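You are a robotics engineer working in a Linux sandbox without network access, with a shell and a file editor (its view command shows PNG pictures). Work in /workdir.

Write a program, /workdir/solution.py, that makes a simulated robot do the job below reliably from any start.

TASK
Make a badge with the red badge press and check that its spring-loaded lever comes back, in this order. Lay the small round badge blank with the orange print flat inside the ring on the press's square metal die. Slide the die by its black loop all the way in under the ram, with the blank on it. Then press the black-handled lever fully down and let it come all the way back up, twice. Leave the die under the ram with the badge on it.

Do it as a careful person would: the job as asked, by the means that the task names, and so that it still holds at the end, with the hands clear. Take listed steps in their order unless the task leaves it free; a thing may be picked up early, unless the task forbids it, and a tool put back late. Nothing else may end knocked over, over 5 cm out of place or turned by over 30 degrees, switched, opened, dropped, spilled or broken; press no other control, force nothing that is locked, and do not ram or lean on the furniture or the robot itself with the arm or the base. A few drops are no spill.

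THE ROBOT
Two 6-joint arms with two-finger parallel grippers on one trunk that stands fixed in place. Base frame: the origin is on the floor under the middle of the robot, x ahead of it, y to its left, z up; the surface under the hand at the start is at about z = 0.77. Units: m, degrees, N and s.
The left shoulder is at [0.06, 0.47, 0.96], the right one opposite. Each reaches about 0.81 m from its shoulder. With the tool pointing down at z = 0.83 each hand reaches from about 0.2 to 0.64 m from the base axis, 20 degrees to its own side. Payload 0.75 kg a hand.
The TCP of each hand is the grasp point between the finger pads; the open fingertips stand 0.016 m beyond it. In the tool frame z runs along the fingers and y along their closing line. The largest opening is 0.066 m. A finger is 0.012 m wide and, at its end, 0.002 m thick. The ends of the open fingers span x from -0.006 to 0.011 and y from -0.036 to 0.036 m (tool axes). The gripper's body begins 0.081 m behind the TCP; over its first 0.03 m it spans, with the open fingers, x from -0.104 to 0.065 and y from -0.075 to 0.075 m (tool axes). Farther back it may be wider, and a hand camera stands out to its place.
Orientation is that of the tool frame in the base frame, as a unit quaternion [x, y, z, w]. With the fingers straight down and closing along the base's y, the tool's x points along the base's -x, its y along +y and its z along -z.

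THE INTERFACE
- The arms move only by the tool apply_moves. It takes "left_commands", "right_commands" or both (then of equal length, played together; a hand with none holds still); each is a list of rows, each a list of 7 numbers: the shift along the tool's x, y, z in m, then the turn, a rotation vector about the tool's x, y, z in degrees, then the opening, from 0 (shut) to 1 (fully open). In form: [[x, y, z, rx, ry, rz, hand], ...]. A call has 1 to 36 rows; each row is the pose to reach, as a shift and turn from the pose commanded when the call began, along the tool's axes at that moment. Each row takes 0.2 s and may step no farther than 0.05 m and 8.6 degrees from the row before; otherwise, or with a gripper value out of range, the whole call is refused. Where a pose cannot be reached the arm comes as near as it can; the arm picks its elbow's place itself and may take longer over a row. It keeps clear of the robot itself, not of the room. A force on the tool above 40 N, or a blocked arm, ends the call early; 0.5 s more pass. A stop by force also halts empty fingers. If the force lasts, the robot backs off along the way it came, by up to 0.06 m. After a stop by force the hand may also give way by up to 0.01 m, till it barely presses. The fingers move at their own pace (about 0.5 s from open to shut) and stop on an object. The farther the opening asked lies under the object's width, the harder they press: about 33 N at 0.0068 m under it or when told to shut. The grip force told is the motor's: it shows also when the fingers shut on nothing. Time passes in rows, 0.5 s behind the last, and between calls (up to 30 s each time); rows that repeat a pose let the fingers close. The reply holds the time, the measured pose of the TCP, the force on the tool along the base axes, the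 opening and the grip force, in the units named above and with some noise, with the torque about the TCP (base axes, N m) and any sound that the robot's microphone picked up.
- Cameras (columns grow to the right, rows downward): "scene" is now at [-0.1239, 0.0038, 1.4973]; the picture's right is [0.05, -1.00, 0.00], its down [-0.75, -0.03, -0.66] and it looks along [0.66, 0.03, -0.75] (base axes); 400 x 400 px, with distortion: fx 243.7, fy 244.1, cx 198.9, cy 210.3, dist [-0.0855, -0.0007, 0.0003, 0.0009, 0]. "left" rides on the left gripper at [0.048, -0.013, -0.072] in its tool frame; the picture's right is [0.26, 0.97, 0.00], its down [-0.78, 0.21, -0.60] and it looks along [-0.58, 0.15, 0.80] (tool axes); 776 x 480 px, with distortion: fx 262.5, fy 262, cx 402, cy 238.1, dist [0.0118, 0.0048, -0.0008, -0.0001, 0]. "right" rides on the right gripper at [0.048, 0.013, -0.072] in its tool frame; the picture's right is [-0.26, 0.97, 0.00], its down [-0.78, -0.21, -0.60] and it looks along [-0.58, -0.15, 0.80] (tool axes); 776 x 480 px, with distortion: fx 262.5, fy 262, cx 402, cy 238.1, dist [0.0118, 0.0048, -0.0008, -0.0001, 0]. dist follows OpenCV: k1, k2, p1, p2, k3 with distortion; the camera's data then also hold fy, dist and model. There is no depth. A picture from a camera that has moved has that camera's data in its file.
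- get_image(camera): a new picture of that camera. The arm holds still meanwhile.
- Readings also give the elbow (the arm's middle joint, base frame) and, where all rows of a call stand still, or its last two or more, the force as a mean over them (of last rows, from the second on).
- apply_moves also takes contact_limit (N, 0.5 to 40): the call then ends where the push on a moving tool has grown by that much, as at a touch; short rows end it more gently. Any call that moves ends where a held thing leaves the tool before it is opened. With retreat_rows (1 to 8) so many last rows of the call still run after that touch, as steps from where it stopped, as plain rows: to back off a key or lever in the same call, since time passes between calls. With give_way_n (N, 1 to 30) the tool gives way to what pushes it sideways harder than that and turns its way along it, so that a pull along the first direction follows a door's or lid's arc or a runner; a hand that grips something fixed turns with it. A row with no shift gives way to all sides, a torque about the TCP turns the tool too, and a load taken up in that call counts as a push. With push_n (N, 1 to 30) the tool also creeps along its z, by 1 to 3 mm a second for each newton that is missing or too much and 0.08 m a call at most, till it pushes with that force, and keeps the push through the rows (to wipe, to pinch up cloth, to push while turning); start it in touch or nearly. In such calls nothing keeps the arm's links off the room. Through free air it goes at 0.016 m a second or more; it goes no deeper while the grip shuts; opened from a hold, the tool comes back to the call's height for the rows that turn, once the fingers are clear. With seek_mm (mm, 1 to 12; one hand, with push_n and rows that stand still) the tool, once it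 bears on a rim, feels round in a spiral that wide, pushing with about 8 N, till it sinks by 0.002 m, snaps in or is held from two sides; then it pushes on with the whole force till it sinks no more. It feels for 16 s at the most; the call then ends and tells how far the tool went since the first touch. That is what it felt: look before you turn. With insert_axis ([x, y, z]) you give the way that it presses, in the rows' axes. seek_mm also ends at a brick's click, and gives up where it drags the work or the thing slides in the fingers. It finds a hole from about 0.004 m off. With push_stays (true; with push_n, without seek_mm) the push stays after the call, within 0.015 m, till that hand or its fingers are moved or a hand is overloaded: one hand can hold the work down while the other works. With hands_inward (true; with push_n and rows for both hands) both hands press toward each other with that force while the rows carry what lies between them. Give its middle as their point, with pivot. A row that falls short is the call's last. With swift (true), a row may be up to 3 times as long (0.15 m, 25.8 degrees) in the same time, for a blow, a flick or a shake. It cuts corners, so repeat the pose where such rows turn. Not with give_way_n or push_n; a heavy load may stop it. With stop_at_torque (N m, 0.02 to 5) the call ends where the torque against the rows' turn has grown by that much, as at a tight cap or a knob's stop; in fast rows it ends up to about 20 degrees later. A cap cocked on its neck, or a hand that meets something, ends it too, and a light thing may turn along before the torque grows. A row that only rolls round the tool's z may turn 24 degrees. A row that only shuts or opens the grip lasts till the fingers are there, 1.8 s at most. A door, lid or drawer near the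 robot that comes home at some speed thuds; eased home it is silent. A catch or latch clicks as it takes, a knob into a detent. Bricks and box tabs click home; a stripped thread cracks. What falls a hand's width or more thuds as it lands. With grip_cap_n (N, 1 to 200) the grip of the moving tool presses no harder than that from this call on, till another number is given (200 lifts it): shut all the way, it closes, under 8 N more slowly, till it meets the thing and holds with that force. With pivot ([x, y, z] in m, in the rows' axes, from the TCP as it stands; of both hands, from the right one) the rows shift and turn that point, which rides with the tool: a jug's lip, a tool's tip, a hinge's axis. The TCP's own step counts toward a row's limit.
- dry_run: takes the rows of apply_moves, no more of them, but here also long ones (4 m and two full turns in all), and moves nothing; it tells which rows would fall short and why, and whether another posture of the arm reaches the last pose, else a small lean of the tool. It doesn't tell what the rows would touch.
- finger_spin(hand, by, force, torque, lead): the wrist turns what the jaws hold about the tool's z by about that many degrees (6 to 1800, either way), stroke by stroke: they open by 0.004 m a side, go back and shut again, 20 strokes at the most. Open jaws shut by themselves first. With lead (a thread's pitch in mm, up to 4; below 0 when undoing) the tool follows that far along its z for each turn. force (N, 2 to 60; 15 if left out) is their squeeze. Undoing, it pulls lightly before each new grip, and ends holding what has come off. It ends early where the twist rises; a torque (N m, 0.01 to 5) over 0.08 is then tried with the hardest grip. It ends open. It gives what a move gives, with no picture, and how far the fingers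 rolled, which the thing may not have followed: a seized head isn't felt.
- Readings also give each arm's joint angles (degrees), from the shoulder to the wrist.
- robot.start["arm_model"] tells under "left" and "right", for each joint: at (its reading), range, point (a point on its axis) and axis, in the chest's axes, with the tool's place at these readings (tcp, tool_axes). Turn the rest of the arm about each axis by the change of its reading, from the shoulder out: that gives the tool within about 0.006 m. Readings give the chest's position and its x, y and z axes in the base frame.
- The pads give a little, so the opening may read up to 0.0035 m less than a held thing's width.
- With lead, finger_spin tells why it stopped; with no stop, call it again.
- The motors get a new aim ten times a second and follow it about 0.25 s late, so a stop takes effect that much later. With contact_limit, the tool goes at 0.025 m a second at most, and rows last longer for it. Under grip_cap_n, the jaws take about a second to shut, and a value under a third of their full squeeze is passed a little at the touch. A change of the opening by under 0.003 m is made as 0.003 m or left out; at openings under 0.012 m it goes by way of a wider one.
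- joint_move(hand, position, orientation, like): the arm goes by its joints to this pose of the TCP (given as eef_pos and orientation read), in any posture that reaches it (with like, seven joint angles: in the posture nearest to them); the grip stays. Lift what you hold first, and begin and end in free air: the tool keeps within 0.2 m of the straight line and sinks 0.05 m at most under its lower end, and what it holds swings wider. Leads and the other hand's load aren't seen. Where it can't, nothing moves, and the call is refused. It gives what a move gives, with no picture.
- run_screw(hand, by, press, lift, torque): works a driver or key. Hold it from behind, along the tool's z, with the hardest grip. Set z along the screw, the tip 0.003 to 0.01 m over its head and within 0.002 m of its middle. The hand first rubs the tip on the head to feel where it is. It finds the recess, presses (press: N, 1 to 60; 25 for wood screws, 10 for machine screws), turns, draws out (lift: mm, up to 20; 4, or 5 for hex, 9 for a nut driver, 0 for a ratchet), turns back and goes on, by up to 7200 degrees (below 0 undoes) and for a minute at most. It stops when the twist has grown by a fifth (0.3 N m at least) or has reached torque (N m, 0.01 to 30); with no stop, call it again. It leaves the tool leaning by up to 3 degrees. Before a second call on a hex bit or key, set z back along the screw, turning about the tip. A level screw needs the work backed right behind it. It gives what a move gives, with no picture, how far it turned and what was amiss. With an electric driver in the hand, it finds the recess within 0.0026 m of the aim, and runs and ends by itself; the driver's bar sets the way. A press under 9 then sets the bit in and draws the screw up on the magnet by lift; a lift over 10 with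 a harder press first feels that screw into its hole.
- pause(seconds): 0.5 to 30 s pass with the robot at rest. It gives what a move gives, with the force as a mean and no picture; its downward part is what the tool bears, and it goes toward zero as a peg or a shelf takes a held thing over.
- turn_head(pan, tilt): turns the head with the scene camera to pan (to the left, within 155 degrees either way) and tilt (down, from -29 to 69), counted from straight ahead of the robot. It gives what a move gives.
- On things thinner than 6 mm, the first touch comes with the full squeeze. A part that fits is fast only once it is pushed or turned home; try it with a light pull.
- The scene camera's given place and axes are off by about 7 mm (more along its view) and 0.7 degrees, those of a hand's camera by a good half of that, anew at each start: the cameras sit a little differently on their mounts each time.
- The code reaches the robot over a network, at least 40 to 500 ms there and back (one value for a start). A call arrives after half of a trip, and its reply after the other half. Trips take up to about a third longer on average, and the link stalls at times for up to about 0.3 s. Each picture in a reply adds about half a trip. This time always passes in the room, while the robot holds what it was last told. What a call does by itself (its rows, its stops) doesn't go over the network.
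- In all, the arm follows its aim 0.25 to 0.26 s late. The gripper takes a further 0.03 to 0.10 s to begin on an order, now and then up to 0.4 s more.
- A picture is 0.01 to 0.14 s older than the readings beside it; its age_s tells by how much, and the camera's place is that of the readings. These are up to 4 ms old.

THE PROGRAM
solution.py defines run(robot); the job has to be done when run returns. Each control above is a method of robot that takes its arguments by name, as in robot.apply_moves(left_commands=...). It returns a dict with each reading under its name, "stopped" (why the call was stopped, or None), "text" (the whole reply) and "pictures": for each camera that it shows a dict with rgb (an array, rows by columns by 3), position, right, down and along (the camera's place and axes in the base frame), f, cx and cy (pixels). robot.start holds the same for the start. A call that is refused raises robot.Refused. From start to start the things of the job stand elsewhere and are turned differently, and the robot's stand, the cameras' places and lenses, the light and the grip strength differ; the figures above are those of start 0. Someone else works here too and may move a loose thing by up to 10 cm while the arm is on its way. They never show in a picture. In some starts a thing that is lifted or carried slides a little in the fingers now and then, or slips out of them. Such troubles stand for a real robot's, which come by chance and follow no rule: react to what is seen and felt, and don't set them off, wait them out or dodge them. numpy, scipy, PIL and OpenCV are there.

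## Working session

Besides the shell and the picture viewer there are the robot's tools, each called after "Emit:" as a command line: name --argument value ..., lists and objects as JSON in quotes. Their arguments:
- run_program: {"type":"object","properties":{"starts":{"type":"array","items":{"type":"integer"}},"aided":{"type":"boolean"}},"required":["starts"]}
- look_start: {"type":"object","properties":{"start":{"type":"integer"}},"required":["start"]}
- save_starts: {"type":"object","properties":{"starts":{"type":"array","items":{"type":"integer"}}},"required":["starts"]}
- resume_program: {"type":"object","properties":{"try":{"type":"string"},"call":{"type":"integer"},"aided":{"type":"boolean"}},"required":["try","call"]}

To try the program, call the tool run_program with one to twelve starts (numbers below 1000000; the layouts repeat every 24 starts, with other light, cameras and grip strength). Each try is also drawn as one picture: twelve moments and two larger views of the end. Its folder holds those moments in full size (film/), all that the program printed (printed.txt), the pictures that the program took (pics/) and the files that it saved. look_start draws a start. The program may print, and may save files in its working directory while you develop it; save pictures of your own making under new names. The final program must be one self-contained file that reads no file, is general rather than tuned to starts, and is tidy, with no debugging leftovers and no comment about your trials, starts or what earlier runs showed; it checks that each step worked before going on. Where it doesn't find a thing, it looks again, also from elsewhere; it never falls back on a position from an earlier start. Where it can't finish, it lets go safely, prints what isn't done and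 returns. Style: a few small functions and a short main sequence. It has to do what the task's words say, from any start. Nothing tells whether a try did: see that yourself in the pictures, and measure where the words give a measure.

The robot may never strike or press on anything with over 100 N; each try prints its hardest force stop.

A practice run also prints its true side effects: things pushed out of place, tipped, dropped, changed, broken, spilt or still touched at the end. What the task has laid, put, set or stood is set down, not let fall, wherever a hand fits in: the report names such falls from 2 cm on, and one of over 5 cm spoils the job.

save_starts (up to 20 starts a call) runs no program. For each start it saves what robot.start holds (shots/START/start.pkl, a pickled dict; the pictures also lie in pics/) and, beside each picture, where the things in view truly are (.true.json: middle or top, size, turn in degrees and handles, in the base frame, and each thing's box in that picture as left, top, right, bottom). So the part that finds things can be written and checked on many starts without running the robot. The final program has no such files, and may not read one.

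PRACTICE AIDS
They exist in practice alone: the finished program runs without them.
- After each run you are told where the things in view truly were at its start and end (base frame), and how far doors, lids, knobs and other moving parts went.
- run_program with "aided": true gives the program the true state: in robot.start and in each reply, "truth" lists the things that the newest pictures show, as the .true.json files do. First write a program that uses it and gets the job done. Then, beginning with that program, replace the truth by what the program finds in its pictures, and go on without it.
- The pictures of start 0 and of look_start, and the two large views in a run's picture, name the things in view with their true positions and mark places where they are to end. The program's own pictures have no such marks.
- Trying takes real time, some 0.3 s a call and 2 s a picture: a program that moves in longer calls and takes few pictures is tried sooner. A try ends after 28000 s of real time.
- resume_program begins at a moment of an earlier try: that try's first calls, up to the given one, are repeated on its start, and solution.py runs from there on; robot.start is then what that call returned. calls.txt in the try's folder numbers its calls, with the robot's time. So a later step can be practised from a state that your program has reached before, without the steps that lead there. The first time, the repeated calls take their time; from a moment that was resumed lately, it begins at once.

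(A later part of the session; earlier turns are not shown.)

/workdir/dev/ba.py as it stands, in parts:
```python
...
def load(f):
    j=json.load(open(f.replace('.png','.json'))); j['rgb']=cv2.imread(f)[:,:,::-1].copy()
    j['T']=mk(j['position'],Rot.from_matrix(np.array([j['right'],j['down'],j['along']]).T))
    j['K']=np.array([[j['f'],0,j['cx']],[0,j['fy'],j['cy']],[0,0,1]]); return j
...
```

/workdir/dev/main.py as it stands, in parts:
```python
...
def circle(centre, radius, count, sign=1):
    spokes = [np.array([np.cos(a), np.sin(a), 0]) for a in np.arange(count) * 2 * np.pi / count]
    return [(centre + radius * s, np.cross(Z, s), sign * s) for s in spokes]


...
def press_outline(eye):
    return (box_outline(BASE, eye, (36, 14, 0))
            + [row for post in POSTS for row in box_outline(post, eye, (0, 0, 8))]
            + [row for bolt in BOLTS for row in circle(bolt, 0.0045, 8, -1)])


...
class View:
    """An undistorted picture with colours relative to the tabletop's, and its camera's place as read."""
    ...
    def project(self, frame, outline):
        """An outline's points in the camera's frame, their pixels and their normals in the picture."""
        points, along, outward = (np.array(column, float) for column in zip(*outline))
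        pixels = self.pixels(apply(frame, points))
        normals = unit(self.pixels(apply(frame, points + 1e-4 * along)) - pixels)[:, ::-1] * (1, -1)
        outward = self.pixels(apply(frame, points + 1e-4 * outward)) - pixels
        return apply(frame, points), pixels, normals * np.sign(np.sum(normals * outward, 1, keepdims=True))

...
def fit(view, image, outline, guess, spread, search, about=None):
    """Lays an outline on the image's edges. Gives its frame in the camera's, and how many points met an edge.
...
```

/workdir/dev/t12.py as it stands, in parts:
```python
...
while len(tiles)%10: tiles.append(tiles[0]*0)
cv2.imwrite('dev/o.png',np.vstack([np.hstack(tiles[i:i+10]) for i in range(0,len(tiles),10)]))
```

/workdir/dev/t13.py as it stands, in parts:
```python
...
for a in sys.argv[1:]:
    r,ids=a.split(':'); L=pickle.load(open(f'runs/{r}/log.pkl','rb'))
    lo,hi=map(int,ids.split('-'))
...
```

```bash
cd /workdir && sed -n '/== slide_die/,$p' runs/009_start16/debug.txt | grep -v "^ look\|see_disc\|hand_angle" | cut -c1-150 | head -24; echo; sed -n '1,/== slide_die/p' runs/009_start22/debug.txt | grep -v "^ look\|see_disc\|hand_angle" | cut -c1-150
```

```text
== slide_die
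   t 49 tips [ 0.1  0.9 81.1] gap 25.4 F [ 11. -12.  -7.] TRUE slid 0.0 lever -0.0 blank [-2. -1. 41.] tilt 0 
   t 54 tips [-86.1  -9.6  89.3] gap 25.4 F [ 13. -14.  -6.] TRUE slid 0.0 lever -0.0 blank [-2. -1. 41.] tilt 0 
  sight [99] True jump [-1.   0.4  0.5] tips [-87.1  -9.2  89.8] turn [-1.7 -0.7  2.3]
  see_die [99, 24] [ 1.2  0.  -0. ]
   t 56 tips [-68.9  -9.5  49.5] gap 25.4 F [-9. 10.  8.] TRUE slid 0.0 lever -0.0 blank [-2. -1. 41.] tilt 0 
  sight [84] True jump [-0.   2.2 -1.3] tips [-68.9  -7.2  48.1] turn [-1.3 -0.5  2.4]
  see_die [84, 28] [ 1.  -0.   0.3]
   t 58 tips [-62.4  -8.   30.6] gap 25.4 F [-9.  9.  7.] TRUE slid 0.0 lever -0.0 blank [-2. -1. 41.] tilt 0 
   t 60 tips [-63.7  -9.   29.6] gap 16.5 F [-10.   7.   7.] TRUE slid -0.0 lever -0.0 blank [-2. -1. 42.] tilt 0 
   t 63 tips [-43.8 -10.4  29.6] gap 9.9 F [-1.  2.  0.] TRUE slid 16.7 lever -0.0 blank [13.7 -1.  42. ] tilt 0 stopped in row 6 (left hand): the hel
   t 64 tips [-41.2 -10.7  33. ] gap 26.1 F [ 2. -2.  2.] TRUE slid 16.7 lever -0.0 blank [13.7 -1.  41. ] tilt 0 
   t 67 tips [-67.3 -11.2  99.3] gap 26.1 F [ 12. -13.  -9.] TRUE slid 16.7 lever -0.0 blank [13.7 -1.  41. ] tilt 0 
== is_loaded
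   t 72 tips [ 52.1  68.1 114. ] gap 26.1 F [-19.  11.   1.] TRUE slid 16.7 lever -0.0 blank [13.7 -1.  41. ] tilt 0 
  sight [80] True jump [1.2 0.  0. ] tips [ 53.3  68.2 114. ] turn [-0.8 -0.8  2.7]
  see_die [80, 40] [16.1  0.1  0.8]
  ring_offset [80, 40, 30, 30] [-2.3 -1.2  4.3]
slide_die: the die is not all the way in
== let_go
   t 74 tips [ 53.5  68.6 113.9] gap 43.9 F [-6.  4. -1.] TRUE slid 16.7 lever -0.0 blank [13.7 -1.  41. ] tilt 0 
   t 80 tips [  2.9 148.6 205.3] gap 43.9 F [18. -8. -1.] TRUE slid 16.7 lever -0.0 blank [13.7 -1.  41. ] tilt 0 
== get_ready
  spot_press [159] (array([463.7,   2.2, 770. ]), array([0. , 0. , 0.2]))

   t 0 tips [ 300.1  183.7 1149.2] gap 66.0 F [ 1. -0.  1.] TRUE slid 0.0 lever -0.0 blank [146. 209.   4.] tilt 0 
== get_ready
  spot_press [173] (array([504.3,  -0.8, 770. ]), array([ 0. ,  0. , -0.5]))
   t 2 tips [ -1.8 149.1 188.4] gap 66.0 F [ 2. -2.  6.] TRUE slid 0.0 lever -0.0 blank [146. 209.   4.] tilt 0 
   t 4 tips [ -1.5 149.2 187. ] gap 66.0 F [ 3. -3.  8.] TRUE slid 0.0 lever -0.0 blank [146. 209.   4.] tilt 0 
   t 4 tips [ -0.4 150.4 187.1] gap 66.0 F [12. -8. -3.] TRUE slid 0.0 lever -0.0 blank [146. 209.   4.] tilt 0 
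  calibrate [66, 66, 66] [ 48.9 -14.2 -90.2]
  sight [99] True jump [-15.5   1.    2.2] tips [-15.9 151.2 189.3] turn [ 1.  -1.6 -2.9]
== find_blank
   t 6 tips [-15.9 151.5 189.8] gap 66.0 F [12. -8. -3.] TRUE slid 0.0 lever -0.0 blank [146. 209.   4.] tilt 0 
   t 7 tips [ -1.7 152.  189.2] gap 66.0 F [-16.   8.  -3.] TRUE slid 0.0 lever -0.0 blank [146. 209.   4.] tilt 0 
  sight [94] True jump [-0.4 -0.3 -0.3] tips [ -2.1 151.6 188.9] turn [ 1.1 -1.6 -3. ]
  look_for_blank [94, 36, 36, 37] (array([146.5, 209.8,   9.1]), True)
   t 13 tips [147.9 207.4  76.3] gap 66.0 F [-22.   7.   3.] TRUE slid 0.0 lever -0.0 blank [146. 209.   4.] tilt 0 
  sight [48] True jump [ 4.4 -5.7 -4.4] tips [152.4 201.7  71.9] turn [ 1.  -0.8 -3.7]
  look_for_blank [48, 28, 31, 30] (array([149.5, 206.8,   2.9]), True)
== pick_up
   t 15 tips [153.1 203.   71.4] gap 56.0 F [-17.   6.   2.] TRUE slid 0.0 lever -0.0 blank [146. 209.   4.] tilt 0 
   t 17 tips [153.2 205.6  20.3] gap 56.0 F [ 6. -3.  5.] TRUE slid 0.0 lever -0.0 blank [146. 209.   4.] tilt 0 
  sight [13] False jump [0. 0. 0.] tips [153.2 205.6  20.3] turn [ 1.  -0.8 -3.7]
  look_for_blank [13, 29, 29] (array([150.2, 207.8,   3.7]), True)
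   t 18 tips [152.  206.3  15.2] gap 56.0 F [-2.  1.  5.] TRUE slid 0.0 lever -0.0 blank [146. 209.   4.] tilt 0 
   t 19 tips [155.3 204.3  20.1] gap 56.0 F [ 2. -0. -6.] TRUE slid 0.0 lever -0.0 blank [146. 209.   4.] tilt 0 
   t 20 tips [152.5 205.5  16.6] gap 56.0 F [17. -8. -7.] TRUE slid 0.0 lever -0.0 blank [146. 209.   4.] tilt 0 
   t 20 tips [152.3 206.6  16.2] gap 56.0 F [ 4. -1. -6.] TRUE slid 0.0 lever -0.0 blank [146. 209.   4.] tilt 0 
   t 21 tips [154.1 206.1  18. ] gap 56.0 F [11. -3. -6.] TRUE slid 0.0 lever -0.0 blank [146. 209.   4.] tilt 0 
   t 23 tips [154.5 205.5   2.6] gap 56.0 F [-18.   5.   8.] TRUE slid 0.0 lever -0.0 blank [146. 209.   4.] tilt 0 
   t 25 tips [156.1 205.2   2.5] gap 36.8 F [-6.  2.  5.] TRUE slid 0.0 lever -0.0 blank [147. 210.   4.] tilt 0 
== set_in_ring
   t 26 tips [154.5 205.5  11.4] gap 36.8 F [ 20.  -7. -10.] TRUE slid 0.0 lever -0.0 blank [145. 210.  13.] tilt 0 
   t 33 tips [  1.4 110.2  16.3] gap 36.8 F [ 15.  -8. -10.] TRUE slid 0.0 lever -0.0 blank [ -8. 118.  17.] tilt 0 
   t 36 tips [  0.5 109.2  63.8] gap 36.8 F [ 3. -1. -8.] TRUE slid 0.0 lever -0.0 blank [ -9. 117.  65.] tilt 0 
   t 40 tips [-0.6  0.4 62.3] gap 36.8 F [-17.  15.   3.] TRUE slid 0.0 lever -0.0 blank [-10.   9.  64.] tilt 0 
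  sight [64] True jump [-7.7  7.3  2.6] tips [-8.4  7.7 64.9] turn [-3.6 -1.8 -2.9]
  see_die [64, 24] [-3.5  2.1  0. ]
  ring_offset [64, 24, 13, 27] [-8.3 11.5 21.1]
   t 43 tips [ 0.2 -3.1 58.8] gap 36.8 F [-17.  17.   2.] TRUE slid 0.0 lever -0.0 blank [-1. -2. 58.] tilt 4 
  sight [61] True jump [-0.7  1.9  2.1] tips [-0.5 -1.2 60.9] turn [-5.1 -1.7 -3. ]
  see_die [61, 18] [5.3 3.  0.1]
  ring_offset [61, 18, 30, 30] [-9.2  1.7 16.9]
   t 44 tips [ 7.  -4.5 58.6] gap 36.8 F [-19.  18.   2.] TRUE slid 0.0 lever -0.0 blank [ 7. -5. 56.] tilt 6 
   t 45 tips [10.3 -1.8 58.3] gap 36.8 F [-16.  14.   1.] TRUE slid 0.0 lever -0.0 blank [10. -2. 56.] tilt 6 
   t 46 tips [ 8.8 -1.7 56.8] gap 36.8 F [ 16. -15.  -5.] TRUE slid 0.0 lever -0.0 blank [ 8. -2. 54.] tilt 6 
   t 47 tips [ 8.9 -5.3 60.5] gap 36.8 F [ 0. -0. -7.] TRUE slid 0.0 lever -0.0 blank [ 9. -6. 58.] tilt 5 
   t 47 tips [10.  -3.8 60.4] gap 36.8 F [ 15. -13.  -6.] TRUE slid 0.0 lever -0.0 blank [10. -5. 58.] tilt 6 
   t 48 tips [ 7.  -2.9 56.5] gap 36.8 F [ 18. -16.  -6.] TRUE slid 0.0 lever -0.0 blank [ 7. -3. 54.] tilt 6 
  sight [62] True jump [ 6.1 -3.1  1.5] tips [13.2 -6.  58. ] turn [-2.4 -1.6 -3.1]
  see_die [62, 25] [2.3 1.9 0.4]
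  ring_offset [62, 25, 32, 32] [ 7.4 -1.9 13.6]
   t 50 tips [ 5.2 -3.6 56.3] gap 36.8 F [ 20. -20.  -5.] TRUE slid 0.0 lever -0.0 blank [-2. -1. 52.] tilt 3 
   t 51 tips [ 4.7 -4.1 58.1] gap 36.8 F [ 6. -7. -7.] TRUE slid 0.0 lever -0.0 blank [-2. -1. 53.] tilt 3 
   t 52 tips [ 6.  -4.  59.6] gap 36.8 F [ 0.  1. -7.] TRUE slid 0.0 lever -0.0 blank [-1. -1. 55.] tilt 3 
  sight [71] True jump [-2.6 -2.9 -0.2] tips [ 3.4 -6.9 59.5] turn [ 0.4 -1.6 -3. ]
  see_die [71, 27] [-0.2  0.5  0.5]
  ring_offset [71, 27, 34, 34] [ 0.  -1.4 14.9]
   t 54 tips [ 3.6 -4.8 50.6] gap 36.8 F [ 4. -4.  6.] TRUE slid 0.0 lever -0.0 blank [ 0.  1. 46.] tilt 1 
  sight [65] True jump [ 0.  -0.3 -0.4] tips [ 3.6 -5.1 50.2] turn [ 0.7 -1.7 -2.9]
  see_die [65, 28] [-0.1  0.4  0.7]
  ring_offset [65, 28, 34, 34] [0.2 0.4 5.3]
   t 55 tips [ 4.9 -4.4 49.5] gap 49.6 F [ 4. -2.  5.] TRUE slid 0.0 lever -0.0 blank [ 0.  0. 41.] tilt 0 
   t 56 tips [ 4.9 -4.  78.9] gap 49.6 F [ -2.   1. -10.] TRUE slid 0.0 lever -0.0 blank [ 0.  0. 41.] tilt 0 
== lies_in_ring
   t 57 tips [ 0.6  0.6 79.3] gap 49.6 F [ 20. -17.  -5.] TRUE slid 0.0 lever -0.0 blank [ 0.  0. 41.] tilt 0 
  sight [76] True jump [-0.4 -0.5 -0.1] tips [ 0.1  0.1 79.2] turn [ 1.2 -1.8 -3. ]
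  see_die [76, 30] [-0.2 -0.1  0.2]
  ring_offset [76, 30, 35, 34] [ 0.2 -0.3  1.1]
== slide_die
```

```bash
cd /workdir && grep -n "^ look\|sight" runs/009_start22/debug.txt | head -20 | cut -c1-60 | paste - - | head -10; cat > dev/ov.py <<'E'
# ov.py run:i,j : overlay prior (yellow) and fitted (green) press outlines
import sys,pickle,cv2,numpy as np
sys.path.insert(0,'dev')
from main import *
np.set_printoptions(precision=1,suppress=True)
ims=[]
for a in sys.argv[1:]:
    r,ids=a.split(':'); L=pickle.load(open(f'runs/{r}/log.pkl','rb'))
    for i in map(int,ids.split(',')):
        e=L[i][1]; v=View(e['picture']); press=e['press']; g=inv(e['tips']@e['mount'])@press
        ol=press_outline(inv(g)[:3,3])
        found,c=fit(v,v.red,ol,g,(0.02,)*3+(0.06,)*3,50,np.eye(4))
        p=e['picture']; K=np.array([[p['f'],0,p['cx']],[0,p['fy'],p['cy']],[0,0,1]])
        im=cv2.undistort(p['rgb'],K,np.array(p['dist']))[...,::-1].copy()
        for fr,col in((g,(0,255,255)),(found,(0,255,0))):
            for px in v.project(fr,ol)[1]: cv2.circle(im,tuple((px+.5).astype(int)),1,col,-1)
        cv2.putText(im,f'{r} #{i} {c:.0f}',(5,20),0,0.6,(0,255,255),2); ims.append(im)
if len(ims)%2: ims.append(ims[0]*0)
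cv2.imwrite('dev/o.png',np.vstack([np.hstack(ims[i:i+2]) for i in range(0,len(ims),2)]))
E
python3 dev/ov.py 009_start22:3,5,6,8
```

```text
3: look #0 scene	8: look #1 left
10:  sight [99] True jump [-15.5   1.    2.2] tips [-15.9 15	14: look #2 left
15:  sight [94] True jump [-0.4 -0.3 -0.3] tips [ -2.1 151.6	19: look #3 left
20:  sight [48] True jump [ 4.4 -5.7 -4.4] tips [152.4 201.7	26: look #4 left
27:  sight [13] False jump [0. 0. 0.] tips [153.2 205.6  20.	42: look #5 left
43:  sight [64] True jump [-7.7  7.3  2.6] tips [-8.4  7.7 6	48: look #6 left
49:  sight [61] True jump [-0.7  1.9  2.1] tips [-0.5 -1.2 6	59: look #7 left
60:  sight [62] True jump [ 6.1 -3.1  1.5] tips [13.2 -6.  5	67: look #8 left
68:  sight [71] True jump [-2.6 -2.9 -0.2] tips [ 3.4 -6.9 5	73: look #9 left
74:  sight [65] True jump [ 0.  -0.3 -0.4] tips [ 3.6 -5.1 5	82: look #10 left
```

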